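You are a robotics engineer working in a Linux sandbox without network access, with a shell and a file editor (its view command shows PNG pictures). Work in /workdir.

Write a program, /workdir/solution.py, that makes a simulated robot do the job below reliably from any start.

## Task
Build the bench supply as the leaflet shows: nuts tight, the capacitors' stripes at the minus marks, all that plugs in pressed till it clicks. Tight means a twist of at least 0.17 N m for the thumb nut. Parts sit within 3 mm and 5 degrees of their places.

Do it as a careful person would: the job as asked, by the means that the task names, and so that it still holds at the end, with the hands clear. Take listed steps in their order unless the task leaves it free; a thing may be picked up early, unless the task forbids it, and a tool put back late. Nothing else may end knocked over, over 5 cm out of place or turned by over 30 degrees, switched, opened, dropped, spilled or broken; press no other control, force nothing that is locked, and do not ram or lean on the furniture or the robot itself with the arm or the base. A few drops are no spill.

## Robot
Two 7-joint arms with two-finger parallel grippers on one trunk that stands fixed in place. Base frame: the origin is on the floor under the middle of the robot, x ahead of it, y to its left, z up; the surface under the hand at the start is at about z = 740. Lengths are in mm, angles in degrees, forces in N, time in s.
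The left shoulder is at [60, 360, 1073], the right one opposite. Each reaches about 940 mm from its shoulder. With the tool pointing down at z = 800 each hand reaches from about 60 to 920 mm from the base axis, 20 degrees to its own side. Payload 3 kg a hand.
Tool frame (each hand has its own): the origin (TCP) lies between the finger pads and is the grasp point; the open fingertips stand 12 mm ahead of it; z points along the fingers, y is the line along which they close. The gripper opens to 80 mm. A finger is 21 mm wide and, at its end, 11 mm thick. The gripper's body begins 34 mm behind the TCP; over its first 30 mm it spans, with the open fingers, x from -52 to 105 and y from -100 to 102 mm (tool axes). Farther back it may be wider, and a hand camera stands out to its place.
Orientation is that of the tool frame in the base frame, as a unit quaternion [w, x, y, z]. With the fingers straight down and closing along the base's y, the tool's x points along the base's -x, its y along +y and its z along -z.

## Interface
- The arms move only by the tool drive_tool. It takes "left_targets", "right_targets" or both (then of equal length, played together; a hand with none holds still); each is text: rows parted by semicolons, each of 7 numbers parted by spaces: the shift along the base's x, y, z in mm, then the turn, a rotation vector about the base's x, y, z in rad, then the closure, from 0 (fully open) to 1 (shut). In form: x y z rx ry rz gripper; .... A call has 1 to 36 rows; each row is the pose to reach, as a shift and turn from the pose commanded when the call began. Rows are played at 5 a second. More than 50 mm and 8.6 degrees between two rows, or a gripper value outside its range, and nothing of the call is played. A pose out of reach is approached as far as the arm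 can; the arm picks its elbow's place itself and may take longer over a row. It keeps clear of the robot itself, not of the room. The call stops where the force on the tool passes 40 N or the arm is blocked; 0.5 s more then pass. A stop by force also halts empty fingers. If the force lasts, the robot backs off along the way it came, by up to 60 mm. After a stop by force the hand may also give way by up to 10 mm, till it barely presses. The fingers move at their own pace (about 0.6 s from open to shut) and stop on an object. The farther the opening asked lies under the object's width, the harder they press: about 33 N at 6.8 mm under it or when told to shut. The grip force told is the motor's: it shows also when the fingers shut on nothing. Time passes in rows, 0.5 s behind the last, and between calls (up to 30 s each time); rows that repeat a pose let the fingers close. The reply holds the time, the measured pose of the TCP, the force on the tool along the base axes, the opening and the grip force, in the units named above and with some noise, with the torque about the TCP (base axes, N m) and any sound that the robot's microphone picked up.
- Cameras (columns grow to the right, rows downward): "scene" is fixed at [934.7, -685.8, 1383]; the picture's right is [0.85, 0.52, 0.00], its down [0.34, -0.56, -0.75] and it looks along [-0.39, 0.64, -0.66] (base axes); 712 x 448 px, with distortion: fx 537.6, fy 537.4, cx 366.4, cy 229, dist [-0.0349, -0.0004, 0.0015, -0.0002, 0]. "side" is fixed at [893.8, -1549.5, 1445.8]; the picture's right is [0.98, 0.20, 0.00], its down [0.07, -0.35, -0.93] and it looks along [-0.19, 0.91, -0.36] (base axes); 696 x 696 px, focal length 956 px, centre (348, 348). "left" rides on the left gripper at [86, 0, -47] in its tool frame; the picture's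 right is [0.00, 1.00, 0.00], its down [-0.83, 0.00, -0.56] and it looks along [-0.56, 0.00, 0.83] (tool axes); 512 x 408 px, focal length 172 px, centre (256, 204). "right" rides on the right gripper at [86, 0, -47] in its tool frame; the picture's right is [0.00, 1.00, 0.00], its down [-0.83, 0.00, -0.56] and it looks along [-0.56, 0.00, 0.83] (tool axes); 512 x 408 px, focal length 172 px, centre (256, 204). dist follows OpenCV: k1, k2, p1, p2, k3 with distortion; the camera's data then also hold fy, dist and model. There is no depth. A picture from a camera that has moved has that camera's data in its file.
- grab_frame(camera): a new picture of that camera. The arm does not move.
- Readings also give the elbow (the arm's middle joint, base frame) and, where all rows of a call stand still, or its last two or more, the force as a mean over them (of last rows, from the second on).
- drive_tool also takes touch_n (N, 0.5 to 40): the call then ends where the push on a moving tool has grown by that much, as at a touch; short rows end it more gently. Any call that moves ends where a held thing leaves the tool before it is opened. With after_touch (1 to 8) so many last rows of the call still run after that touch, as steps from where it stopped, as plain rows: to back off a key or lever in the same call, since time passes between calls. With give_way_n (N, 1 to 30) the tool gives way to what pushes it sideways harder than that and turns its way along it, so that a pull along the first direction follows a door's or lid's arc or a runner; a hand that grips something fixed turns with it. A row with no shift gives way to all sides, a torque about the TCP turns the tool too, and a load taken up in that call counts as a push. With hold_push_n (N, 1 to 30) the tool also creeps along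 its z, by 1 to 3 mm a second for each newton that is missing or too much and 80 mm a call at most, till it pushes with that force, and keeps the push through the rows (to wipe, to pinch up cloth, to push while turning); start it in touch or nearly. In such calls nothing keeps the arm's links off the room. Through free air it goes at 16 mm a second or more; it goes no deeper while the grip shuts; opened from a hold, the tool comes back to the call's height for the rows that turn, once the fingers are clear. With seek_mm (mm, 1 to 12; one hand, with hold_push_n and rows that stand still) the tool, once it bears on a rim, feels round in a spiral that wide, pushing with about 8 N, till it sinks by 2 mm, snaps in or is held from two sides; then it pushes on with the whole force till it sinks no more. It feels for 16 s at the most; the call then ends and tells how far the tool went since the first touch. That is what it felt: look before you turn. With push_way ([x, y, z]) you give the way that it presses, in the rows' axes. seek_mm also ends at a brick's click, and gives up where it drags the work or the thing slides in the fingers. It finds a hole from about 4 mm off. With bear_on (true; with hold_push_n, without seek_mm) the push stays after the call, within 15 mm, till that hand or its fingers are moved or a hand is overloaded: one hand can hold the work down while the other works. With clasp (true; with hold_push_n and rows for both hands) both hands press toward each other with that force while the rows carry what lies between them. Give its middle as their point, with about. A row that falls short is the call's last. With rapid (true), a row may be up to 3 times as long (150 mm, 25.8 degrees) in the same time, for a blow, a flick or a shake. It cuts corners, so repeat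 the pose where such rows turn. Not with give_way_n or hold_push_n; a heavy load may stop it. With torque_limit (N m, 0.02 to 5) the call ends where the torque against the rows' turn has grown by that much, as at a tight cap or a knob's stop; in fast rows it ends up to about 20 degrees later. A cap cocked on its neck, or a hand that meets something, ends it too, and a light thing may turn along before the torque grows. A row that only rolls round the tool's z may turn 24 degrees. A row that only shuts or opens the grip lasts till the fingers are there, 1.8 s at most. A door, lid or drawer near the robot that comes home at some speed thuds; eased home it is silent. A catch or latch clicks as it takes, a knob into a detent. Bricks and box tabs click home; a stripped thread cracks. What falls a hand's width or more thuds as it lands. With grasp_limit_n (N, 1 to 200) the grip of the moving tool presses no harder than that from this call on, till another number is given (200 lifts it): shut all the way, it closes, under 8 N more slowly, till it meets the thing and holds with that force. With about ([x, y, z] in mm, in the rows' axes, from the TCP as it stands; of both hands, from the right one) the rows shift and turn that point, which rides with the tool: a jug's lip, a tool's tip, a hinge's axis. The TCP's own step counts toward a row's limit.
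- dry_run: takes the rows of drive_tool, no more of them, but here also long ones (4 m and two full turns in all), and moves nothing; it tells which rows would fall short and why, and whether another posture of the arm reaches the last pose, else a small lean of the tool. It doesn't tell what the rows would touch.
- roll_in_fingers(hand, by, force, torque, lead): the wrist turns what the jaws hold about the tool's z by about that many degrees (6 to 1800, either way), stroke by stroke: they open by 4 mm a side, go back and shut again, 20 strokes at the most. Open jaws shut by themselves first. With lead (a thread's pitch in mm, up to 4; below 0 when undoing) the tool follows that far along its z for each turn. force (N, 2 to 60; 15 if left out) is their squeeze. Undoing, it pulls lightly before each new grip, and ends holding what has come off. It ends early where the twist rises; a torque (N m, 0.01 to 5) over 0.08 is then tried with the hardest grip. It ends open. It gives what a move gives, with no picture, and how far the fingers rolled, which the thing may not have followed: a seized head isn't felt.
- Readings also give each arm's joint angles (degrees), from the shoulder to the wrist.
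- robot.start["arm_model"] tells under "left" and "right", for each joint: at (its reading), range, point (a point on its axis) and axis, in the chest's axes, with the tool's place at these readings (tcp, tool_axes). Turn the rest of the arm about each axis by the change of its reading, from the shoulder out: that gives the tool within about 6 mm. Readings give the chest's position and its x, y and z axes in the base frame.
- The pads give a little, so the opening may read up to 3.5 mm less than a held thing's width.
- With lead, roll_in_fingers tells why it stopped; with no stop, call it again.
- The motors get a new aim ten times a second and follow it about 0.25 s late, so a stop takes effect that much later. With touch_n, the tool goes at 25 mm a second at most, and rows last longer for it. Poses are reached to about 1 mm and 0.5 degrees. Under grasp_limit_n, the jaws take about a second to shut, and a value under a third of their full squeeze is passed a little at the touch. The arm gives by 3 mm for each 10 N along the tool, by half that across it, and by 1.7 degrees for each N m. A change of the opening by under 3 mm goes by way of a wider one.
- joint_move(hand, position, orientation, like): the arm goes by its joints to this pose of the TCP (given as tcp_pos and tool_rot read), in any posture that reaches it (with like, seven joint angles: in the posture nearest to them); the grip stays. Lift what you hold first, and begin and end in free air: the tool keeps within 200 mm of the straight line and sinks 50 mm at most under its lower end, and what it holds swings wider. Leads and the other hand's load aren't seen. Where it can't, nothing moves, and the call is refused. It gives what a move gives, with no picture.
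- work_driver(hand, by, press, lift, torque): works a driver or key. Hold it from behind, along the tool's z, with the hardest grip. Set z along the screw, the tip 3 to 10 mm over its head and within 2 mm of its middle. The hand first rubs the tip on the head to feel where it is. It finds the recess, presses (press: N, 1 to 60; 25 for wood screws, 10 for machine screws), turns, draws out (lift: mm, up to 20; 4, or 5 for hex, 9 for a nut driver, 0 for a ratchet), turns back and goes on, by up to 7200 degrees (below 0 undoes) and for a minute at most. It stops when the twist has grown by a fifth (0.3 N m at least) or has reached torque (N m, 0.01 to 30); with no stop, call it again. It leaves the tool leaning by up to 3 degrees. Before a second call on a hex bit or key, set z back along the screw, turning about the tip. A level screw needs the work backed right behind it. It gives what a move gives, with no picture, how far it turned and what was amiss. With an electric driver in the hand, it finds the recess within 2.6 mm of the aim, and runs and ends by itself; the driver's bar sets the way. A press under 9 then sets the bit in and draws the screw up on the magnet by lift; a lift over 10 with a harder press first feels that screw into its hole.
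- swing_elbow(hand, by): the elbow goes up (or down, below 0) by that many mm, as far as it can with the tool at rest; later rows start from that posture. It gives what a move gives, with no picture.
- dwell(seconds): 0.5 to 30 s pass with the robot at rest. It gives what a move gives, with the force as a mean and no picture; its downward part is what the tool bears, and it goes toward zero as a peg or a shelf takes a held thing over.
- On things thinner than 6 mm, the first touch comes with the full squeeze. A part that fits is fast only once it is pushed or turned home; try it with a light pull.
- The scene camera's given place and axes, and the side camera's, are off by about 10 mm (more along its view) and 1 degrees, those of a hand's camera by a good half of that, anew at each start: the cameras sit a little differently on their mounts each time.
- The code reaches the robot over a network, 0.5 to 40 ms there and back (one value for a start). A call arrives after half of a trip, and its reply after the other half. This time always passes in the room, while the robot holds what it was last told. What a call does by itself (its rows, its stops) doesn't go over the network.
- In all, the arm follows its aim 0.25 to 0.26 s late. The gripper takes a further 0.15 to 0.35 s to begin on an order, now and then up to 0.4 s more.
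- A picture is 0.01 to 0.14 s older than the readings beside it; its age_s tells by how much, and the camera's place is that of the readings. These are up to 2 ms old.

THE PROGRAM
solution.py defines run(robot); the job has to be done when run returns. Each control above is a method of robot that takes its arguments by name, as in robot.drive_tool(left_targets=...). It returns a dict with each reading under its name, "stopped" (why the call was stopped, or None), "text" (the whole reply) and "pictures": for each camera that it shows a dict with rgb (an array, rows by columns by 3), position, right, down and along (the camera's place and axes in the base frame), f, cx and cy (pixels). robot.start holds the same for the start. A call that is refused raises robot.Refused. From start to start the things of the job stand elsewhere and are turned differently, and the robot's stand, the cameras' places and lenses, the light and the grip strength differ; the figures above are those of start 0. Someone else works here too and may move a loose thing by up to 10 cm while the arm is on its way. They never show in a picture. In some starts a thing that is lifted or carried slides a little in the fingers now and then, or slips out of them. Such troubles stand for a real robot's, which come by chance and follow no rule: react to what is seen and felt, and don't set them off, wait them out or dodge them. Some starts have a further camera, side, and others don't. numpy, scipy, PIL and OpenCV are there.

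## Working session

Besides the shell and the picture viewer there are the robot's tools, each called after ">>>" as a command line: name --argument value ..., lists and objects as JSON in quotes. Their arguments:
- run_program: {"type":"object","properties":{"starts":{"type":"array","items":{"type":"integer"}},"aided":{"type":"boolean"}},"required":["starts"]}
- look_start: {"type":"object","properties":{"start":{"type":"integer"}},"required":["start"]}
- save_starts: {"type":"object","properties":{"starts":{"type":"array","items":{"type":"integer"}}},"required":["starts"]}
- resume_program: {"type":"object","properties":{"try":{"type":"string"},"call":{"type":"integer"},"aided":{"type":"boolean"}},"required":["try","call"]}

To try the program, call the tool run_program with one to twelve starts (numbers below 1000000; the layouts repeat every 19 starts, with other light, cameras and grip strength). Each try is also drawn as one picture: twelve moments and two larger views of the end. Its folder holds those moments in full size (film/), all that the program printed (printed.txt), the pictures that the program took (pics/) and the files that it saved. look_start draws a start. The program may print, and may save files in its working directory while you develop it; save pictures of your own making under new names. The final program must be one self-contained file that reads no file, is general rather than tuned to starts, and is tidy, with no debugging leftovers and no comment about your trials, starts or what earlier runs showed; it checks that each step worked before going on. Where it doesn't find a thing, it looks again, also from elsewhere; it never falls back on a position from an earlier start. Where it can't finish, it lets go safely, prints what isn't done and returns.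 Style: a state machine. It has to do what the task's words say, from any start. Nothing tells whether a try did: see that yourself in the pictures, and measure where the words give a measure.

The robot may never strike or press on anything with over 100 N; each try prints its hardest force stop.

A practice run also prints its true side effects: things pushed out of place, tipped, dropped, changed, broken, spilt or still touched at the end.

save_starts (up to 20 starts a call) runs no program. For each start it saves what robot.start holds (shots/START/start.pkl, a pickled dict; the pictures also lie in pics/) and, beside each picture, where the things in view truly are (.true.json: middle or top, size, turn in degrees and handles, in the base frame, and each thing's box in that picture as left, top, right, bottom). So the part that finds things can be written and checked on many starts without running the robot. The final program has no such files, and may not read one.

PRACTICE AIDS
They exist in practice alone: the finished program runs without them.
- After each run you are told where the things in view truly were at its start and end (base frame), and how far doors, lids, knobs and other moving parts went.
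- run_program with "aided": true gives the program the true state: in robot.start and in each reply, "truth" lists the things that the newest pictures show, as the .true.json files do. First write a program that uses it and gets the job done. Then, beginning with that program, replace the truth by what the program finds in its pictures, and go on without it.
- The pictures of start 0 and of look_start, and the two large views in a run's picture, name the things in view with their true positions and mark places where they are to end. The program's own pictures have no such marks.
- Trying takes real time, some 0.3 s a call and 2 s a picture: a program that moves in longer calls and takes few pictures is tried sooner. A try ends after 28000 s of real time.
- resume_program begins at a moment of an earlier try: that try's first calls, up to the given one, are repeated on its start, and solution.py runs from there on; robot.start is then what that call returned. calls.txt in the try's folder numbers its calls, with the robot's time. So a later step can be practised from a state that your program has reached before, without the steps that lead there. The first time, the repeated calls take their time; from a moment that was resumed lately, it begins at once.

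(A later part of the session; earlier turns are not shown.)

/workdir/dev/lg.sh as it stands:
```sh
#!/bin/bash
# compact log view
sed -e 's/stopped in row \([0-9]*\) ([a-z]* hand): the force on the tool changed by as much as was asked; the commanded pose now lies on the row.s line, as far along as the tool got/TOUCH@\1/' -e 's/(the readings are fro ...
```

>>> run_program --starts '[19,21,26,29,31,32,33,34,35,36,37,41]'

```text
start 19: the program ran to its end; ended at 926 s after 502 calls; force stops 0; side effects: none; picture: runs/028_start19/film.png
truly, at the start (base frame, mm): supply chassis middle [610.0, -46.0, 774.0], turned -40.0 degrees; ring transformer middle [381.0, 87.0, 755.0], turned -45.0 degrees; clamp disc middle [424.0, 28.0, 746.0], turned -45.0 degrees; board spacer middle [454.0, 171.0, 747.0], turned -76.0 degrees; board spacer middle [534.0, 127.0, 747.0], turned -34.0 degrees; regulator board middle [576.0, 187.0, 757.0], turned -45.0 degrees; cooling fan middle [872.0, -286.0, 760.0], turned -34.0 degrees; thumb nut middle [405.0, 182.0, 748.0], turned -55.0 degrees; thumb nut middle [431.0, 132.0, 748.0], turned -25.0 degrees; thumb nut middle [492.0, 86.0, 748.0], turned -31.0 degrees; smoothing capacitor middle [732.0, -286.0, 765.0], turned -45.0 degrees; smoothing capacitor middle [770.0, -325.0, 765.0], turned -45.0 degrees; square rectifier middle [694.0, -248.0, 755.0], turned -45.0 degrees; cube relay middle [750.0, -192.0, 780.0], turned -45.0 degrees; fuse carrier middle [786.0, -228.0, 765.0], turned -45.0 degrees; heat sink middle [824.0, -265.0, 791.0], turned -45.0 degrees
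truly, at the end (base frame, mm): supply chassis middle [609.0, -46.0, 774.0], turned -40.0 degrees; ring transformer middle [565.0, 49.0, 765.0], turned -45.0 degrees; clamp disc middle [564.0, 48.0, 786.0], turned -44.0 degrees; board spacer middle [613.0, -107.0, 756.0], turned -75.0 degrees; board spacer middle [492.0, -4.0, 756.0], turned -54.0 degrees; regulator board middle [553.0, -56.0, 768.0], turned -40.0 degrees; cooling fan middle [671.0, -40.0, 769.0], turned -40.0 degrees; thumb nut middle [564.0, 48.0, 800.0], turned -81.0 degrees; thumb nut middle [614.0, -107.0, 773.0], turned -44.0 degrees; thumb nut middle [491.0, -4.0, 773.0], turned -9.0 degrees; smoothing capacitor middle [541.0, -46.0, 788.0], turned -40.0 degrees; smoothing capacitor middle [564.0, -64.0, 787.0], turned -40.0 degrees; square rectifier middle [519.0, -27.0, 777.0], turned -41.0 degrees; cube relay middle [587.0, -84.0, 781.0], turned -40.0 degrees; fuse carrier middle [605.0, 15.0, 776.0], turned -20.0 degrees; heat sink middle [635.0, -10.0, 776.0], turned -39.0 degrees

start 21: the program ran to its end; ended at 942 s after 521 calls; force stops 0; side effects: none; picture: runs/028_start21/film.png
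truly, at the start (base frame, mm): supply chassis middle [589.0, -92.0, 774.0], turned -43.0 degrees; ring transformer middle [366.0, 71.0, 755.0], turned -51.0 degrees; clamp disc middle [421.0, 15.0, 746.0], turned -34.0 degrees; board spacer middle [452.0, 90.0, 747.0], turned -33.0 degrees; board spacer middle [424.0, 117.0, 747.0], turned -49.0 degrees; regulator board middle [576.0, 187.0, 757.0], turned -45.0 degrees; cooling fan middle [885.0, -283.0, 760.0], turned -53.0 degrees; thumb nut middle [410.0, 156.0, 748.0], turned -58.0 degrees; thumb nut middle [461.0, 138.0, 748.0], turned -58.0 degrees; thumb nut middle [563.0, 102.0, 748.0], turned -51.0 degrees; smoothing capacitor middle [732.0, -286.0, 765.0], turned -45.0 degrees; smoothing capacitor middle [770.0, -325.0, 765.0], turned -45.0 degrees; square rectifier middle [694.0, -248.0, 755.0], turned -45.0 degrees; cube relay middle [750.0, -192.0, 780.0], turned -45.0 degrees; fuse carrier middle [786.0, -228.0, 765.0], turned -45.0 degrees; heat sink middle [824.0, -265.0, 791.0], turned -45.0 degrees
truly, at the end (base frame, mm): supply chassis middle [590.0, -93.0, 774.0], turned -43.0 degrees; ring transformer middle [551.0, 5.0, 765.0], turned -51.0 degrees; clamp disc middle [550.0, 4.0, 786.0], turned -37.0 degrees; board spacer middle [475.0, -45.0, 756.0], turned -31.0 degrees; board spacer middle [592.0, -154.0, 756.0], turned -48.0 degrees; regulator board middle [533.0, -99.0, 768.0], turned -43.0 degrees; cooling fan middle [651.0, -89.0, 769.0], turned -43.0 degrees; thumb nut middle [551.0, 4.0, 800.0], turned -75.0 degrees; thumb nut middle [592.0, -154.0, 773.0], turned -75.0 degrees; thumb nut middle [475.0, -44.0, 773.0], turned -46.0 degrees; smoothing capacitor middle [523.0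, -88.0, 787.0], turned -43.0 degrees; smoothing capacitor middle [543.0, -109.0, 787.0], turned -43.0 degrees; square rectifier middle [500.0, -68.0, 777.0], turned -43.0 degrees; cube relay middle [566.0, -129.0, 781.0], turned -43.0 degrees; fuse carrier middle [590.0, -31.0, 776.0], turned -43.0 degrees; heat sink middle [618.0, -58.0, 776.0], turned -43.0 degrees

start 26: the program ran to its end; ended at 975 s after 533 calls; force stops 0; side effects: none; picture: runs/028_start26/film.png
truly, at the start (base frame, mm): supply chassis middle [580.0, -76.0, 774.0], turned -48.0 degrees; ring transformer middle [352.0, 93.0, 755.0], turned -53.0 degrees; clamp disc middle [436.0, 49.0, 746.0], turned -39.0 degrees; board spacer middle [457.0, 230.0, 747.0], turned -37.0 degrees; board spacer middle [474.0, 164.0, 747.0], turned -15.0 degrees; regulator board middle [576.0, 187.0, 757.0], turned -45.0 degrees; cooling fan middle [909.0, -125.0, 760.0], turned -30.0 degrees; thumb nut middle [411.0, 142.0, 748.0], turned -45.0 degrees; thumb nut middle [555.0, 119.0, 748.0], turned -35.0 degrees; thumb nut middle [480.0, 103.0, 748.0], turned -62.0 degrees; smoothing capacitor middle [732.0, -286.0, 765.0], turned -45.0 degrees; smoothing capacitor middle [770.0, -325.0, 765.0], turned -45.0 degrees; square rectifier middle [694.0, -248.0, 755.0], turned -45.0 degrees; cube relay middle [750.0, -192.0, 780.0], turned -45.0 degrees; fuse carrier middle [786.0, -228.0, 765.0], turned -45.0 degrees; heat sink middle [824.0, -265.0, 791.0], turned -45.0 degrees
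truly, at the end (base frame, mm): supply chassis middle [578.0, -75.0, 774.0], turned -48.0 degrees; ring transformer middle [547.0, 25.0, 765.0], turned -54.0 degrees; clamp disc middle [548.0, 24.0, 786.0], turned -43.0 degrees; board spacer middle [575.0, -136.0, 756.0], turned -36.0 degrees; board spacer middle [469.0, -16.0, 756.0], turned -15.0 degrees; regulator board middle [521.0, -76.0, 768.0], turned -48.0 degrees; cooling fan middle [640.0, -77.0, 769.0], turned -48.0 degrees; thumb nut middle [548.0, 25.0, 800.0], turned -70.0 degrees; thumb nut middle [468.0, -17.0, 773.0], turned -33.0 degrees; thumb nut middle [575.0, -136.0, 773.0], turned -82.0 degrees; smoothing capacitor middle [511.0, -65.0, 787.0], turned -48.0 degrees; smoothing capacitor middle [531.0, -87.0, 787.0], turned -48.0 degrees; square rectifier middle [491.0, -43.0, 777.0], turned -49.0 degrees; cube relay middle [551.0, -109.0, 781.0], turned -48.0 degrees; fuse carrier middle [584.0, -14.0, 776.0], turned -49.0 degrees; heat sink middle [610.0, -43.0, 776.0], turned -48.0 degrees
pick: something is in the way to the capacitor

start 29: the program ran to its end; ended at 884 s after 484 calls; force stops 0; side effects: none; picture: runs/028_start29/film.png
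truly, at the start (base frame, mm): supply chassis middle [604.0, -76.0, 774.0], turned -37.0 degrees; ring transformer middle [376.0, 89.0, 755.0], turned -27.0 degrees; clamp disc middle [445.0, 49.0, 746.0], turned -46.0 degrees; board spacer middle [463.0, 178.0, 747.0], turned -23.0 degrees; board spacer middle [511.0, 175.0, 747.0], turned -72.0 degrees; regulator board middle [576.0, 187.0, 757.0], turned -45.0 degrees; cooling fan middle [825.0, -111.0, 760.0], turned -37.0 degrees; thumb nut middle [407.0, 1.0, 748.0], turned -32.0 degrees; thumb nut middle [441.0, 143.0, 748.0], turned -48.0 degrees; thumb nut middle [496.0, 100.0, 748.0], turned -21.0 degrees; smoothing capacitor middle [732.0, -286.0, 765.0], turned -45.0 degrees; smoothing capacitor middle [770.0, -325.0, 765.0], turned -45.0 degrees; square rectifier middle [694.0, -248.0, 755.0], turned -45.0 degrees; cube relay middle [750.0, -192.0, 780.0], turned -45.0 degrees; fuse carrier middle [786.0, -228.0, 765.0], turned -45.0 degrees; heat sink middle [824.0, -265.0, 791.0], turned -45.0 degrees
truly, at the end (base frame, mm): supply chassis middle [602.0, -75.0, 774.0], turned -38.0 degrees; ring transformer middle [554.0, 18.0, 765.0], turned -27.0 degrees; clamp disc middle [554.0, 17.0, 786.0], turned -45.0 degrees; board spacer middle [609.0, -135.0, 756.0], turned -24.0 degrees; board spacer middle [484.0, -38.0, 756.0], turned -72.0 degrees; regulator board middle [546.0, -87.0, 768.0], turned -38.0 degrees; cooling fan middle [664.0, -67.0, 769.0], turned -38.0 degrees; thumb nut middle [483.0, -38.0, 773.0], turned -28.0 degrees; thumb nut middle [554.0, 18.0, 800.0], turned -67.0 degrees; thumb nut middle [610.0, -135.0, 773.0], turned -78.0 degrees; smoothing capacitor middle [535.0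, -78.0, 787.0], turned -38.0 degrees; smoothing capacitor middle [557.0, -96.0, 787.0], turned -38.0 degrees; square rectifier middle [510.0, -60.0, 777.0], turned -38.0 degrees; cube relay middle [581.0, -114.0, 781.0], turned -38.0 degrees; fuse carrier middle [596.0, -14.0, 776.0], turned -38.0 degrees; heat sink middle [627.0, -38.0, 776.0], turned -37.0 degrees

start 31: the program ran to its end; ended at 960 s after 528 calls; force stops 0; side effects: none; picture: runs/028_start31/film.png
truly, at the start (base frame, mm): supply chassis middle [600.0, -52.0, 774.0], turned -48.0 degrees; ring transformer middle [366.0, 99.0, 755.0], turned -58.0 degrees; clamp disc middle [405.0, 32.0, 746.0], turned -39.0 degrees; board spacer middle [464.0, 223.0, 747.0], turned -55.0 degrees; board spacer middle [528.0, 122.0, 747.0], turned -75.0 degrees; regulator board middle [576.0, 187.0, 757.0], turned -45.0 degrees; cooling fan middle [927.0, -207.0, 760.0], turned -66.0 degrees; thumb nut middle [414.0, 185.0, 748.0], turned -48.0 degrees; thumb nut middle [453.0, 139.0, 748.0], turned -61.0 degrees; thumb nut middle [480.0, 95.0, 748.0], turned -44.0 degrees; smoothing capacitor middle [732.0, -286.0, 765.0], turned -45.0 degrees; smoothing capacitor middle [770.0, -325.0, 765.0], turned -45.0 degrees; square rectifier middle [694.0, -248.0, 755.0], turned -45.0 degrees; cube relay middle [750.0, -192.0, 780.0], turned -45.0 degrees; fuse carrier middle [786.0, -228.0, 765.0], turned -45.0 degrees; heat sink middle [824.0, -265.0, 791.0], turned -45.0 degrees
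truly, at the end (base frame, mm): supply chassis middle [600.0, -52.0, 774.0], turned -48.0 degrees; ring transformer middle [570.0, 48.0, 765.0], turned -17.0 degrees; clamp disc middle [569.0, 47.0, 786.0], turned -46.0 degrees; board spacer middle [597.0, -113.0, 756.0], turned -55.0 degrees; board spacer middle [490.0, 7.0, 756.0], turned -75.0 degrees; regulator board middle [542.0, -53.0, 768.0], turned -48.0 degrees; cooling fan middle [662.0, -54.0, 769.0], turned -48.0 degrees; thumb nut middle [569.0, 48.0, 800.0], turned -79.0 degrees; thumb nut middle [596.0, -113.0, 773.0], turned -82.0 degrees; thumb nut middle [489.0, 6.0, 773.0], turned -44.0 degrees; smoothing capacitor middle [533.0, -41.0, 787.0], turned -48.0 degrees; smoothing capacitor middle [552.0, -63.0, 787.0], turned -48.0 degrees; square rectifier middle [513.0, -19.0, 777.0], turned -48.0 degrees; cube relay middle [572.0, -86.0, 781.0], turned -48.0 degrees; fuse carrier middle [605.0, 9.0, 776.0], turned -48.0 degrees; heat sink middle [631.0, -20.0, 776.0], turned -48.0 degrees
choose: there is no way to take the blue knob

start 32: the program ran to its end; ended at 1078 s after 561 calls; force stops 1, the hardest at 40 N; side effects: none; picture: runs/028_start32/film.png
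truly, at the start (base frame, mm): supply chassis middle [600.0, -53.0, 774.0], turned -50.0 degrees; ring transformer middle [385.0, 94.0, 755.0], turned -45.0 degrees; clamp disc middle [418.0, 24.0, 746.0], turned -45.0 degrees; board spacer middle [526.0, 119.0, 747.0], turned -21.0 degrees; board spacer middle [511.0, 152.0, 747.0], turned -35.0 degrees; regulator board middle [576.0, 187.0, 757.0], turned -45.0 degrees; cooling fan middle [921.0, -146.0, 760.0], turned -58.0 degrees; thumb nut middle [434.0, 161.0, 748.0], turned -46.0 degrees; thumb nut middle [469.0, 121.0, 748.0], turned -51.0 degrees; thumb nut middle [484.0, 76.0, 748.0], turned -50.0 degrees; smoothing capacitor middle [732.0, -286.0, 765.0], turned -45.0 degrees; smoothing capacitor middle [770.0, -325.0, 765.0], turned -45.0 degrees; square rectifier middle [694.0, -248.0, 755.0], turned -45.0 degrees; cube relay middle [750.0, -192.0, 780.0], turned -45.0 degrees; fuse carrier middle [786.0, -228.0, 765.0], turned -45.0 degrees; heat sink middle [824.0, -265.0, 791.0], turned -45.0 degrees
truly, at the end (base frame, mm): supply chassis middle [598.0, -55.0, 774.0], turned -50.0 degrees; ring transformer middle [570.0, 46.0, 765.0], turned -45.0 degrees; clamp disc middle [571.0, 46.0, 786.0], turned -40.0 degrees; board spacer middle [489.0, 7.0, 756.0], turned -38.0 degrees; board spacer middle [592.0, -116.0, 756.0], turned -36.0 degrees; regulator board middle [542.0, -55.0, 768.0], turned -50.0 degrees; cooling fan middle [660.0, -58.0, 769.0], turned -49.0 degrees; thumb nut middle [570.0, 46.0, 800.0], turned -72.0 degrees; thumb nut middle [490.0, 7.0, 773.0], turned -91.0 degrees; thumb nut middle [593.0, -115.0, 773.0], turned -87.0 degrees; smoothing capacitor middle [532.0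, -43.0, 788.0], turned -50.0 degrees; smoothing capacitor middle [551.0, -65.0, 787.0], turned -50.0 degrees; square rectifier middle [513.0, -20.0, 777.0], turned -50.0 degrees; cube relay middle [570.0, -88.0, 781.0], turned -50.0 degrees; fuse carrier middle [605.0, 7.0, 776.0], turned -50.0 degrees; heat sink middle [630.0, -23.0, 776.0], turned -50.0 degrees
pick: the spacer is no longer where it was
carry: the arm was stopped on its way
pick: the fingers did not get the panel

start 33: the program ran to its end; ended at 986 s after 520 calls; force stops 0; side effects: none; picture: runs/028_start33/film.png
truly, at the start (base frame, mm): supply chassis middle [602.0, -76.0, 774.0], turned -47.0 degrees; ring transformer middle [370.0, 83.0, 755.0], turned -53.0 degrees; clamp disc middle [412.0, 15.0, 746.0], turned -82.0 degrees; board spacer middle [468.0, 216.0, 747.0], turned -39.0 degrees; board spacer middle [504.0, 72.0, 747.0], turned -59.0 degrees; regulator board middle [576.0, 187.0, 757.0], turned -45.0 degrees; cooling fan middle [860.0, -317.0, 760.0], turned -58.0 degrees; thumb nut middle [403.0, 148.0, 748.0], turned -28.0 degrees; thumb nut middle [477.0, 120.0, 748.0], turned -43.0 degrees; thumb nut middle [534.0, 109.0, 748.0], turned -23.0 degrees; smoothing capacitor middle [732.0, -286.0, 765.0], turned -45.0 degrees; smoothing capacitor middle [770.0, -325.0, 765.0], turned -45.0 degrees; square rectifier middle [694.0, -248.0, 755.0], turned -45.0 degrees; cube relay middle [750.0, -192.0, 780.0], turned -45.0 degrees; fuse carrier middle [786.0, -228.0, 765.0], turned -45.0 degrees; heat sink middle [824.0, -265.0, 791.0], turned -45.0 degrees
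truly, at the end (base frame, mm): supply chassis middle [601.0, -76.0, 774.0], turned -48.0 degrees; ring transformer middle [569.0, 25.0, 765.0], turned -53.0 degrees; clamp disc middle [569.0, 24.0, 786.0], turned -90.0 degrees; board spacer middle [598.0, -136.0, 756.0], turned -38.0 degrees; board spacer middle [491.0, -18.0, 756.0], turned -78.0 degrees; regulator board middle [545.0, -77.0, 768.0], turned -48.0 degrees; cooling fan middle [664.0, -77.0, 769.0], turned -47.0 degrees; thumb nut middle [570.0, 24.0, 800.0], turned -36.0 degrees; thumb nut middle [490.0, -18.0, 773.0], turned -42.0 degrees; thumb nut middle [599.0, -136.0, 773.0], turned -80.0 degrees; smoothing capacitor middle [535.0, -65.0, 787.0], turned -48.0 degrees; smoothing capacitor middle [555.0, -87.0, 787.0], turned -48.0 degrees; square rectifier middle [514.0, -44.0, 777.0], turned -48.0 degrees; cube relay middle [575.0, -109.0, 781.0], turned -48.0 degrees; fuse carrier middle [606.0, -14.0, 776.0], turned -47.0 degrees; heat sink middle [632.0, -43.0, 776.0], turned -47.0 degrees
carry: the part has slipped out of the fingers

start 34: the program ran to its end; ended at 712 s after 313 calls; force stops 0; side effects: none; picture: runs/028_start34/film.png
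truly, at the start (base frame, mm): supply chassis middle [607.0, -68.0, 774.0], turned -51.0 degrees; ring transformer middle [355.0, 105.0, 755.0], turned -56.0 degrees; clamp disc middle [439.0, 24.0, 746.0], turned -52.0 degrees; board spacer middle [407.0, 62.0, 747.0], turned -25.0 degrees; board spacer middle [517.0, 145.0, 747.0], turned -21.0 degrees; regulator board middle [576.0, 187.0, 757.0], turned -45.0 degrees; cooling fan middle [882.0, -304.0, 760.0], turned -59.0 degrees; thumb nut middle [433.0, 161.0, 748.0], turned -66.0 degrees; thumb nut middle [457.0, 103.0, 748.0], turned -47.0 degrees; thumb nut middle [502.0, 75.0, 748.0], turned -61.0 degrees; smoothing capacitor middle [732.0, -286.0, 765.0], turned -45.0 degrees; smoothing capacitor middle [770.0, -325.0, 765.0], turned -45.0 degrees; square rectifier middle [694.0, -248.0, 755.0], turned -45.0 degrees; cube relay middle [750.0, -192.0, 780.0], turned -45.0 degrees; fuse carrier middle [786.0, -228.0, 765.0], turned -45.0 degrees; heat sink middle [824.0, -265.0, 791.0], turned -45.0 degrees
truly, at the end (base frame, mm): supply chassis middle [607.0, -68.0, 774.0], turned -51.0 degrees; ring transformer middle [582.0, 34.0, 765.0], turned -96.0 degrees; clamp disc middle [582.0, 33.0, 786.0], turned -51.0 degrees; board spacer middle [600.0, -129.0, 756.0], turned -23.0 degrees; board spacer middle [500.0, -2.0, 756.0], turned -20.0 degrees; regulator board middle [550.0, -65.0, 768.0], turned -52.0 degrees; cooling fan middle [882.0, -304.0, 760.0], turned -59.0 degrees; thumb nut middle [433.0, 161.0, 748.0], turned -66.0 degrees; thumb nut middle [588.0, -9.0, 759.0], turned -50.0 degrees; thumb nut middle [500.0, -3.0, 773.0], turned -61.0 degrees; smoothing capacitor middle [732.0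, -286.0, 765.0], turned -45.0 degrees; smoothing capacitor middle [770.0, -325.0, 765.0], turned -45.0 degrees; square rectifier middle [694.0, -248.0, 755.0], turned -45.0 degrees; cube relay middle [750.0, -192.0, 780.0], turned -45.0 degrees; fuse carrier middle [786.0, -228.0, 765.0], turned -45.0 degrees; heat sink middle [824.0, -265.0, 791.0], turned -45.0 degrees
carry: the part has slipped out of the fingers
carry: the part has slipped out of the fingers
choose: there is no way to take the thumb nut
choose: there is no way to take the thumb nut
choose: there is no way to take the thumb nut
choose: there is no way to take the thumb nut
choose: there is no way to take the thumb nut
choose: there is no way to take the thumb nut
choose: there is no way to take the thumb nut
choose: there is no way to take the thumb nut
choose: there is no way to take the thumb nut
choose: there is no way to take the thumb nut
choose: there is no way to take the thumb nut
not done: step 4, the thumb nut
not done: step 4, the thumb nut
not done: step 5, the capacitor
not done: step 5, the capacitor
not done: step 6, the relay
not done: step 6, the rectifier
not done: step 7, the fuse carrier
not done: step 7, the heat sink
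not done: step 7, the fan
not done: step 8, the panel
not done: step 9, the meter
not done: step 10, the red knob
not done: step 10, the blue knob

start 35: the program ran to its end; ended at 1014 s after 541 calls; force stops 0; side effects: none; picture: runs/028_start35/film.png
truly, at the start (base frame, mm): supply chassis middle [595.0, -74.0, 774.0], turned -44.0 degrees; ring transformer middle [357.0, 98.0, 755.0], turned -31.0 degrees; clamp disc middle [422.0, 17.0, 746.0], turned -40.0 degrees; board spacer middle [443.0, 70.0, 747.0], turned -47.0 degrees; board spacer middle [502.0, 167.0, 747.0], turned -31.0 degrees; regulator board middle [576.0, 187.0, 757.0], turned -45.0 degrees; cooling fan middle [888.0, -169.0, 760.0], turned -13.0 degrees; thumb nut middle [408.0, 149.0, 748.0], turned -26.0 degrees; thumb nut middle [541.0, 116.0, 748.0], turned -28.0 degrees; thumb nut middle [493.0, 65.0, 748.0], turned -33.0 degrees; smoothing capacitor middle [732.0, -286.0, 765.0], turned -45.0 degrees; smoothing capacitor middle [770.0, -325.0, 765.0], turned -45.0 degrees; square rectifier middle [694.0, -248.0, 755.0], turned -45.0 degrees; cube relay middle [750.0, -192.0, 780.0], turned -45.0 degrees; fuse carrier middle [786.0, -228.0, 765.0], turned -45.0 degrees; heat sink middle [824.0, -265.0, 791.0], turned -45.0 degrees
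truly, at the end (base frame, mm): supply chassis middle [594.0, -75.0, 774.0], turned -44.0 degrees; ring transformer middle [557.0, 23.0, 765.0], turned -32.0 degrees; clamp disc middle [556.0, 24.0, 786.0], turned -33.0 degrees; board spacer middle [480.0, -24.0, 756.0], turned -27.0 degrees; board spacer middle [595.0, -135.0, 756.0], turned -32.0 degrees; regulator board middle [538.0, -80.0, 768.0], turned -44.0 degrees; cooling fan middle [656.0, -72.0, 769.0], turned -44.0 degrees; thumb nut middle [557.0, 23.0, 800.0], turned -42.0 degrees; thumb nut middle [480.0, -24.0, 773.0], turned -39.0 degrees; thumb nut middle [595.0, -135.0, 773.0], turned -43.0 degrees; smoothing capacitor middle [528.0, -69.0, 788.0], turned -44.0 degrees; smoothing capacitor middle [549.0, -89.0, 787.0], turned -44.0 degrees; square rectifier middle [506.0, -48.0, 777.0], turned -44.0 degrees; cube relay middle [570.0, -110.0, 781.0], turned -44.0 degrees; fuse carrier middle [595.0, -13.0, 776.0], turned -44.0 degrees; heat sink middle [623.0, -40.0, 776.0], turned -44.0 degrees
carry: the part has slipped out of the fingers

start 36: the program ran to its end; ended at 1055 s after 557 calls; force stops 0; side effects: none; picture: runs/028_start36/film.png
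truly, at the start (base frame, mm): supply chassis middle [586.0, -77.0, 774.0], turned -46.0 degrees; ring transformer middle [350.0, 97.0, 755.0], turned -41.0 degrees; clamp disc middle [413.0, 32.0, 746.0], turned -53.0 degrees; board spacer middle [437.0, 195.0, 747.0], turned -36.0 degrees; board spacer middle [463.0, 172.0, 747.0], turned -50.0 degrees; regulator board middle [576.0, 187.0, 757.0], turned -45.0 degrees; cooling fan middle [940.0, -211.0, 760.0], turned -48.0 degrees; thumb nut middle [408.0, 164.0, 748.0], turned -13.0 degrees; thumb nut middle [443.0, 136.0, 748.0], turned -41.0 degrees; thumb nut middle [484.0, 79.0, 748.0], turned -48.0 degrees; smoothing capacitor middle [732.0, -286.0, 765.0], turned -45.0 degrees; smoothing capacitor middle [770.0, -325.0, 765.0], turned -45.0 degrees; square rectifier middle [694.0, -248.0, 755.0], turned -45.0 degrees; cube relay middle [750.0, -192.0, 780.0], turned -45.0 degrees; fuse carrier middle [786.0, -228.0, 765.0], turned -45.0 degrees; heat sink middle [824.0, -265.0, 791.0], turned -45.0 degrees
truly, at the end (base frame, mm): supply chassis middle [586.0, -77.0, 774.0], turned -47.0 degrees; ring transformer middle [553.0, 22.0, 765.0], turned -41.0 degrees; clamp disc middle [552.0, 22.0, 786.0], turned -42.0 degrees; board spacer middle [585.0, -137.0, 756.0], turned -36.0 degrees; board spacer middle [475.0, -22.0, 756.0], turned -74.0 degrees; regulator board middle [530.0, -80.0, 768.0], turned -47.0 degrees; cooling fan middle [940.0, -211.0, 760.0], turned -48.0 degrees; thumb nut middle [553.0, 22.0, 800.0], turned -22.0 degrees; thumb nut middle [584.0, -138.0, 773.0], turned -61.0 degrees; thumb nut middle [474.0, -22.0, 773.0], turned -26.0 degrees; smoothing capacitor middle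 [520.0, -69.0, 787.0], turned -47.0 degrees; smoothing capacitor middle [540.0, -90.0, 787.0], turned -47.0 degrees; square rectifier middle [499.0, -47.0, 777.0], turned -47.0 degrees; cube relay middle [560.0, -112.0, 781.0], turned -47.0 degrees; fuse carrier middle [590.0, -16.0, 776.0], turned -47.0 degrees; heat sink middle [617.0, -44.0, 776.0], turned -46.0 degrees
choose: there is no way to take the fan
choose: there is no way to take the fan
choose: there is no way to take the fan
choose: there is no way to take the fan
choose: there is no way to take the fan
choose: there is no way to take the fan
choose: there is no way to take the fan
choose: there is no way to take the fan
choose: there is no way to take the fan
choose: there is no way to take the fan
choose: there is no way to take the fan
choose: there is no way to take the fan
choose: there is no way to take the fan
not done: step 7, the fan
not done: step 8, the panel
not done: step 9, the meter
not done: step 10, the red knob
not done: step 10, the blue knob

start 37: the program ran to its end; ended at 1323 s after 664 calls; force stops 0; side effects: none; picture: runs/028_start37/film.png
truly, at the start (base frame, mm): supply chassis middle [601.0, -49.0, 774.0], turned -47.0 degrees; ring transformer middle [353.0, 69.0, 755.0], turned -49.0 degrees; clamp disc middle [422.0, 35.0, 746.0], turned -40.0 degrees; board spacer middle [473.0, 188.0, 747.0], turned -58.0 degrees; board spacer middle [450.0, 155.0, 747.0], turned -61.0 degrees; regulator board middle [576.0, 187.0, 757.0], turned -45.0 degrees; cooling fan middle [918.0, -134.0, 760.0], turned -38.0 degrees; thumb nut middle [391.0, 162.0, 748.0], turned -39.0 degrees; thumb nut middle [409.0, 103.0, 748.0], turned -35.0 degrees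; thumb nut middle [492.0, 95.0, 748.0], turned -24.0 degrees; smoothing capacitor middle [732.0, -286.0, 765.0], turned -45.0 degrees; smoothing capacitor middle [770.0, -325.0, 765.0], turned -45.0 degrees; square rectifier middle [694.0, -248.0, 755.0], turned -45.0 degrees; cube relay middle [750.0, -192.0, 780.0], turned -45.0 degrees; fuse carrier middle [786.0, -228.0, 765.0], turned -45.0 degrees; heat sink middle [824.0, -265.0, 791.0], turned -45.0 degrees
truly, at the end (base frame, mm): supply chassis middle [599.0, -49.0, 774.0], turned -47.0 degrees; ring transformer middle [566.0, 51.0, 765.0], turned -50.0 degrees; clamp disc middle [566.0, 50.0, 786.0], turned -37.0 degrees; board spacer middle [596.0, -110.0, 756.0], turned -58.0 degrees; board spacer middle [488.0, 9.0, 756.0], turned -62.0 degrees; regulator board middle [542.0, -50.0, 768.0], turned -47.0 degrees; cooling fan middle [661.0, -49.0, 769.0], turned -47.0 degrees; thumb nut middle [566.0, 51.0, 800.0], turned -57.0 degrees; thumb nut middle [597.0, -109.0, 773.0], turned -56.0 degrees; thumb nut middle [488.0, 8.0, 773.0], turned -23.0 degrees; smoothing capacitor middle [532.0, -39.0, 787.0], turned -47.0 degrees; smoothing capacitor middle [551.0, -60.0, 788.0], turned -47.0 degrees; square rectifier middle [511.0, -17.0, 777.0], turned -47.0 degrees; cube relay middle [572.0, -82.0, 781.0], turned -47.0 degrees; fuse carrier middle [603.0, 13.0, 776.0], turned -47.0 degrees; heat sink middle [630.0, -16.0, 776.0], turned -47.0 degrees
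check: the fan is not seen in its place

start 41: the program ran to its end; ended at 963 s after 514 calls; force stops 0; side effects: none; picture: runs/028_start41/film.png
truly, at the start (base frame, mm): supply chassis middle [579.0, -76.0, 774.0], turned -41.0 degrees; ring transformer middle [364.0, 109.0, 755.0], turned -41.0 degrees; clamp disc middle [391.0, 23.0, 746.0], turned -54.0 degrees; board spacer middle [463.0, 215.0, 747.0], turned -27.0 degrees; board spacer middle [524.0, 148.0, 747.0], turned -60.0 degrees; regulator board middle [576.0, 187.0, 757.0], turned -45.0 degrees; cooling fan middle [806.0, -100.0, 760.0], turned -44.0 degrees; thumb nut middle [408.0, 184.0, 748.0], turned -41.0 degrees; thumb nut middle [457.0, 122.0, 748.0], turned -65.0 degrees; thumb nut middle [451.0, 67.0, 748.0], turned -43.0 degrees; smoothing capacitor middle [732.0, -286.0, 765.0], turned -45.0 degrees; smoothing capacitor middle [770.0, -325.0, 765.0], turned -45.0 degrees; square rectifier middle [694.0, -248.0, 755.0], turned -45.0 degrees; cube relay middle [750.0, -192.0, 780.0], turned -45.0 degrees; fuse carrier middle [786.0, -228.0, 765.0], turned -45.0 degrees; heat sink middle [824.0, -265.0, 791.0], turned -45.0 degrees
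truly, at the end (base frame, mm): supply chassis middle [580.0, -76.0, 774.0], turned -41.0 degrees; ring transformer middle [537.0, 20.0, 765.0], turned -41.0 degrees; clamp disc middle [538.0, 20.0, 786.0], turned -49.0 degrees; board spacer middle [583.0, -136.0, 756.0], turned -27.0 degrees; board spacer middle [464.0, -31.0, 756.0], turned -59.0 degrees; regulator board middle [523.0, -83.0, 768.0], turned -42.0 degrees; cooling fan middle [642.0, -71.0, 769.0], turned -40.0 degrees; thumb nut middle [537.0, 20.0, 800.0], turned -65.0 degrees; thumb nut middle [584.0, -137.0, 773.0], turned -76.0 degrees; thumb nut middle [463.0, -31.0, 773.0], turned -34.0 degrees; smoothing capacitor middle [513.0, -73.0, 787.0], turned -42.0 degrees; smoothing capacitor middle [534.0, -92.0, 787.0], turned -42.0 degrees; square rectifier middle [490.0, -54.0, 777.0], turned -42.0 degrees; cube relay middle [557.0, -112.0, 781.0], turned -42.0 degrees; fuse carrier middle [578.0, -14.0, 776.0], turned -41.0 degrees; heat sink middle [607.0, -40.0, 776.0], turned -41.0 degrees
carry: the part has slipped out of the fingers
```

```bash
cd /workdir; for s in 26 31 32 37; do echo "=== $s"; dev/lg.sh runs/028_start$s/log.txt | grep -B9 -A3 '^!!' | cut -c1-230; done | head -150
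```

```text
=== 26
>> choose capacitor
#292 dry_run {} every row is in reach
plan capacitor PLUG right score 0.72 ease 0.97/1.00 w 22 skew 0 z 39 lean -17->-17 bank 0 yaw -55->-58 open 34/34 cost 0.20 [769.8 -325.0 11.0 | yaw -45.0 tilt 0.0] cpu 4
>> pick capacitor
#293 t=596 r n=15 [262.4, -261.8, -4.9] -> 770.4 -325.8 95.3 F[-1.0, 0.4, -0.5] op 33.9 g 0 
judge pick capacitor [-0.6 -0.1 0. ] 0.0 0.90
#295 t=598 r n=8 [-1.0, 1.2, -41.8] {touch_n: 5} -> 769.7 -323.7 52.7 F[0.3, 0.2, 0.9] op 33.9 g 0 
#296 t=599 r n=2 [-0.3, -0.9, -3.2] {touch_n: 5} -> 769.8 -324.7 52.0 F[0.1, 0.1, 1.0] op 33.9 g 0 TOUCH@2
#297 t=600 r n=2 [-0.4, 0.1, -2.5] {touch_n: 5} -> 769.5 -324.6 52.1 F[-0.4, -0.2, 1.6] op 33.9 g 0 TOUCH@2
!! TROUBLE pick Trouble(something is in the way to the capacitor)
>> recover capacitor
>> let_go capacitor
#298 t=601 r n=2 [0.0, 0.0, 0.0] -> 769.1 -325.0 52.3 F[0.8, 0.0, 2.1] op 33.9 g 0 
=== 31
>> choose blue knob
#464 dry_run {} right hand would fall short: row 3 (row 3: joint 2, 7 at its end (1 is at the shoulder); short by 12.0 mm and 0.0 degrees; another posture of the arm reaches the last pose)
#464 dry_run {} right hand would fall short: row 3 (row 3: joint 2, 7 at its end (1 is at the shoulder); short by 12.0 mm and 0.0 degrees; another posture of the arm reaches the last pose)
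#464 dry_run {} right hand would fall short: row 3, 8 (row 3: joint 2, 7 at its end (1 is at the shoulder); short by 12.0 mm and 0.0 degrees; another posture of the arm reaches the last pose)
#464 dry_run {} right hand would fall short: row 3 (row 3: joint 2, 7 at its end (1 is at the shoulder); short by 12.0 mm and 0.0 degrees; another posture of the arm reaches the last pose)
#464 dry_run {} right hand would fall short: row 3 (row 3: joint 2, 7 at its end (1 is at the shoulder); short by 12.0 mm and 0.0 degrees; another posture of the arm reaches the last pose)
#464 dry_run {} right hand would fall short: row 3 (row 3: joint 2, 7 at its end (1 is at the shoulder); short by 12.0 mm and 0.0 degrees; another posture of the arm reaches the last pose)
#464 dry_run {} right hand would fall short: row 3, 8, 9 (row 3: joint 2, 7 at its end (1 is at the shoulder); short by 12.0 mm and 0.0 degrees; another posture of the arm reaches the last pose)
#464 dry_run {} right hand would fall short: row 3, 8, 9 (row 3: joint 2, 7 at its end (1 is at the shoulder); short by 12.0 mm and 0.0 degrees; another posture of the arm reaches the last pose)
!! TROUBLE choose Trouble(there is no way to take the blue knob)
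>> recover blue knob
>> choose blue knob
>> locate blue knob
=== 32
#36 t=56 l n=7 [43.0, -150.3, 0.7] -> 570.6 -4.7 142.7 F[-1.1, 0.0, -0.4] op 79.9 g 0 
#38 t=58 l n=8 [19.9, 47.6, 0.3] -> 589.8 44.1 143.5 F[0.0, 0.3, -0.4] op 79.9 g 0 
stock [(chassis, [599.6 -53.3 0.0 | yaw -49.6 tilt 0.0]), (board, [575.9 186.9 12.0 | yaw -45.0 tilt 0.0]), (panel, [715.1 33.7 0.0 | yaw 46.6 tilt 0.0]), (transformer, [385.0 94.0 0.0 | yaw -49.6 tilt 0.0]), (clamp disc, [417.5 2
>> choose spacer
#39 dry_run {} every row is in reach
plan spacer STACK left score 0.99 ease 1.00/1.00 w 14 skew 0 z 15 lean 0->0 bank 0 yaw -100->-100 open 26/26 cost 0.00 [525.3 118.2 0.0 | yaw -49.6 tilt 0.0] cpu 1
>> pick spacer
#40 t=91 l n=9 [-64.5, 74.1, -83.5] -> 525.1 118.1 60.2 F[0.3, 0.4, 0.7] op 25.9 g 0 
judge pick spacer [-1.7 0.9 0. ] 0.0 0.08
!! TROUBLE pick Trouble(the spacer is no longer where it was)
>> recover spacer
>> let_go spacer
#42 t=92 l n=2 [0.0, 0.0, 0.0] -> 525.1 118.1 60.2 F[0.0, 0.3, -0.2] op 25.9 g 0 
--
plan spacer STACK left score 0.98 ease 0.99/1.00 w 14 skew 0 z 15 lean 0->0 bank 0 yaw 63->50 open 26/26 cost 0.00 [550.9 134.1 0.0 | yaw 142.6 tilt 0.0] cpu 1
>> pick spacer
#53 t=126 l n=8 [20.1, -14.2, 2.0] -> 550.7 133.9 58.1 F[0.1, 0.6, 0.1] op 26.0 g 0 
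#54 t=128 l n=7 [0.2, 0.2, -39.1] {touch_n: 5} -> 551.2 134.0 19.7 F[0.8, -0.1, 0.3] op 26.0 g 0 
#55 t=129 l n=3 [-0.3, 0.1, -4.7] {touch_n: 5} -> 551.3 133.9 15.0 F[-0.4, 0.7, -0.7] op 26.0 g 0 
#56 t=130 l n=2 [0.0, 0.0, 0.0] {grasp_limit_n: 200} -> 551.3 133.9 14.9 F[0.0, -0.4, 0.3] op 12.9 g 32 
#57 t=132 l n=3 [0.0, 0.0, 8.0] {touch_n: 15} -> 550.1 133.7 23.3 F[-0.3, -0.2, -0.2] op 12.9 g 32 err [-57.6 126.5 -0.6] [-0.3 -0.1 12.3]
>> carry spacer
#58 t=133 l n=12 [-59.0, -125.7, 53.6] -> 530.1 90.2 43.9 F[-0.3, 0.0, 0.0] op 14.0 g 0 / stopped in row 6 (left hand): the force on the tool passed its limit at 40 N 
!! TROUBLE carry Trouble(the arm was stopped on its way)
>> recover spacer
#59 t=135 l n=5 [0.0, 0.0, 8.0] {touch_n: 15} -> 529.6 90.1 52.6 F[-0.2, -0.5, -0.2] op 12.9 g 32 err [-37.5 82.5 28.7] [-0.1 0.3 8.2]
plan spacer STACK left score 0.98 ease 0.99/1.00 w 14 skew 0 z 15 lean 0->0 bank 0 yaw 63->50 open 26/26 cost 0.00 [550.9 134.1 0.0 | yaw 142.6 tilt 0.0] cpu 0
--
>> choose panel
#428 dry_run {} every row is in reach
plan panel PLUG right score 0.90 ease 1.00/1.00 w 43 skew 0 z 57 lean 0->0 bank 0 yaw 47->-50 open 55/55 cost 0.05 [715.1 33.7 0.0 | yaw 46.6 tilt 0.0] cpu 0
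>> pick panel
#429 t=859 r n=16 [77.3, 70.3, 18.3] -> 736.4 12.9 102.0 F[0.4, 0.0, -0.5] op 54.9 g 0 
judge pick panel [ 0. -0. 0.] 0.3 0.67
#431 t=861 r n=8 [-0.7, 1.6, -41.0] {touch_n: 5} -> 735.7 14.2 63.0 F[0.0, 0.1, 0.0] op 54.9 g 0 
#432 t=863 r n=5 [0.0, 0.3, -6.0] {touch_n: 5} -> 735.9 15.2 56.0 F[0.5, 0.4, 0.6] op 54.9 g 0 
#433 t=865 r n=2 [0.0, 0.0, 0.0] {grasp_limit_n: 200} -> 735.9 15.3 56.1 F[-0.3, -0.4, -0.4] op 46.7 g 32 
!! TROUBLE pick Trouble(the fingers did not get the panel)
>> recover panel
>> let_go panel
#434 t=866 r n=2 [0.0, 0.0, 0.0] -> 735.9 15.4 56.0 F[-0.6, 0.3, 0.5] op 54.7 g 0 
=== 37
#419 t=813 r n=12 [0.0, 0.0, -14.8] {touch_n: 8} -> 660.9 -49.2 55.5 F[-0.1, -0.9, 0.7] op 40.2 g 43 TOUCH@6 err [-0.9 -0.1 6.8] [0.1 0.2 0. ]
#420 t=815 r n=14 [0.0, 0.0, -17.3] {touch_n: 13} -> 661.1 -48.6 55.4 F[0.0, 0.0, -0.1] op 40.2 g 43 TOUCH@8 err [-1. 0.2 6.7] [-0.3 -0.1 -0.1]
#421 t=817 r n=16 [0.0, 0.0, -20.2] {touch_n: 19} -> 661.9 -48.8 55.3 F[1.1, 0.2, 0.8] op 40.2 g 43 TOUCH@9 err [-0.2 0.7 6.6] [-0.3 -0.4 -0.1]
>> release fan
#422 t=818 r n=2 [0.0, 0.0, 0.0] -> 660.8 -49.5 55.3 F[0.8, -0.1, -0.4] op 53.1 g 0 
#423 t=820 r n=6 [-0.0, -0.0, 10.0] -> 661.2 -49.5 65.8 F[0.5, -0.4, 0.9] op 53.1 g 0 
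#424 t=821 r n=3 [-0.0, -0.0, 30.0] -> 661.5 -48.6 96.7 F[0.1, -0.9, 0.4] op 53.1 g 0 
>> check fan
judge check fan [0.4 0.7 0. ] 0.3 0.20
!! TROUBLE check Trouble(the fan is not seen in its place)
>> recover fan
>> let_go fan
#426 t=822 r n=2 [0.0, 0.0, 0.0] -> 661.5 -48.5 96.7 F[0.1, -0.7, -0.6] op 53.1 g 0 
```

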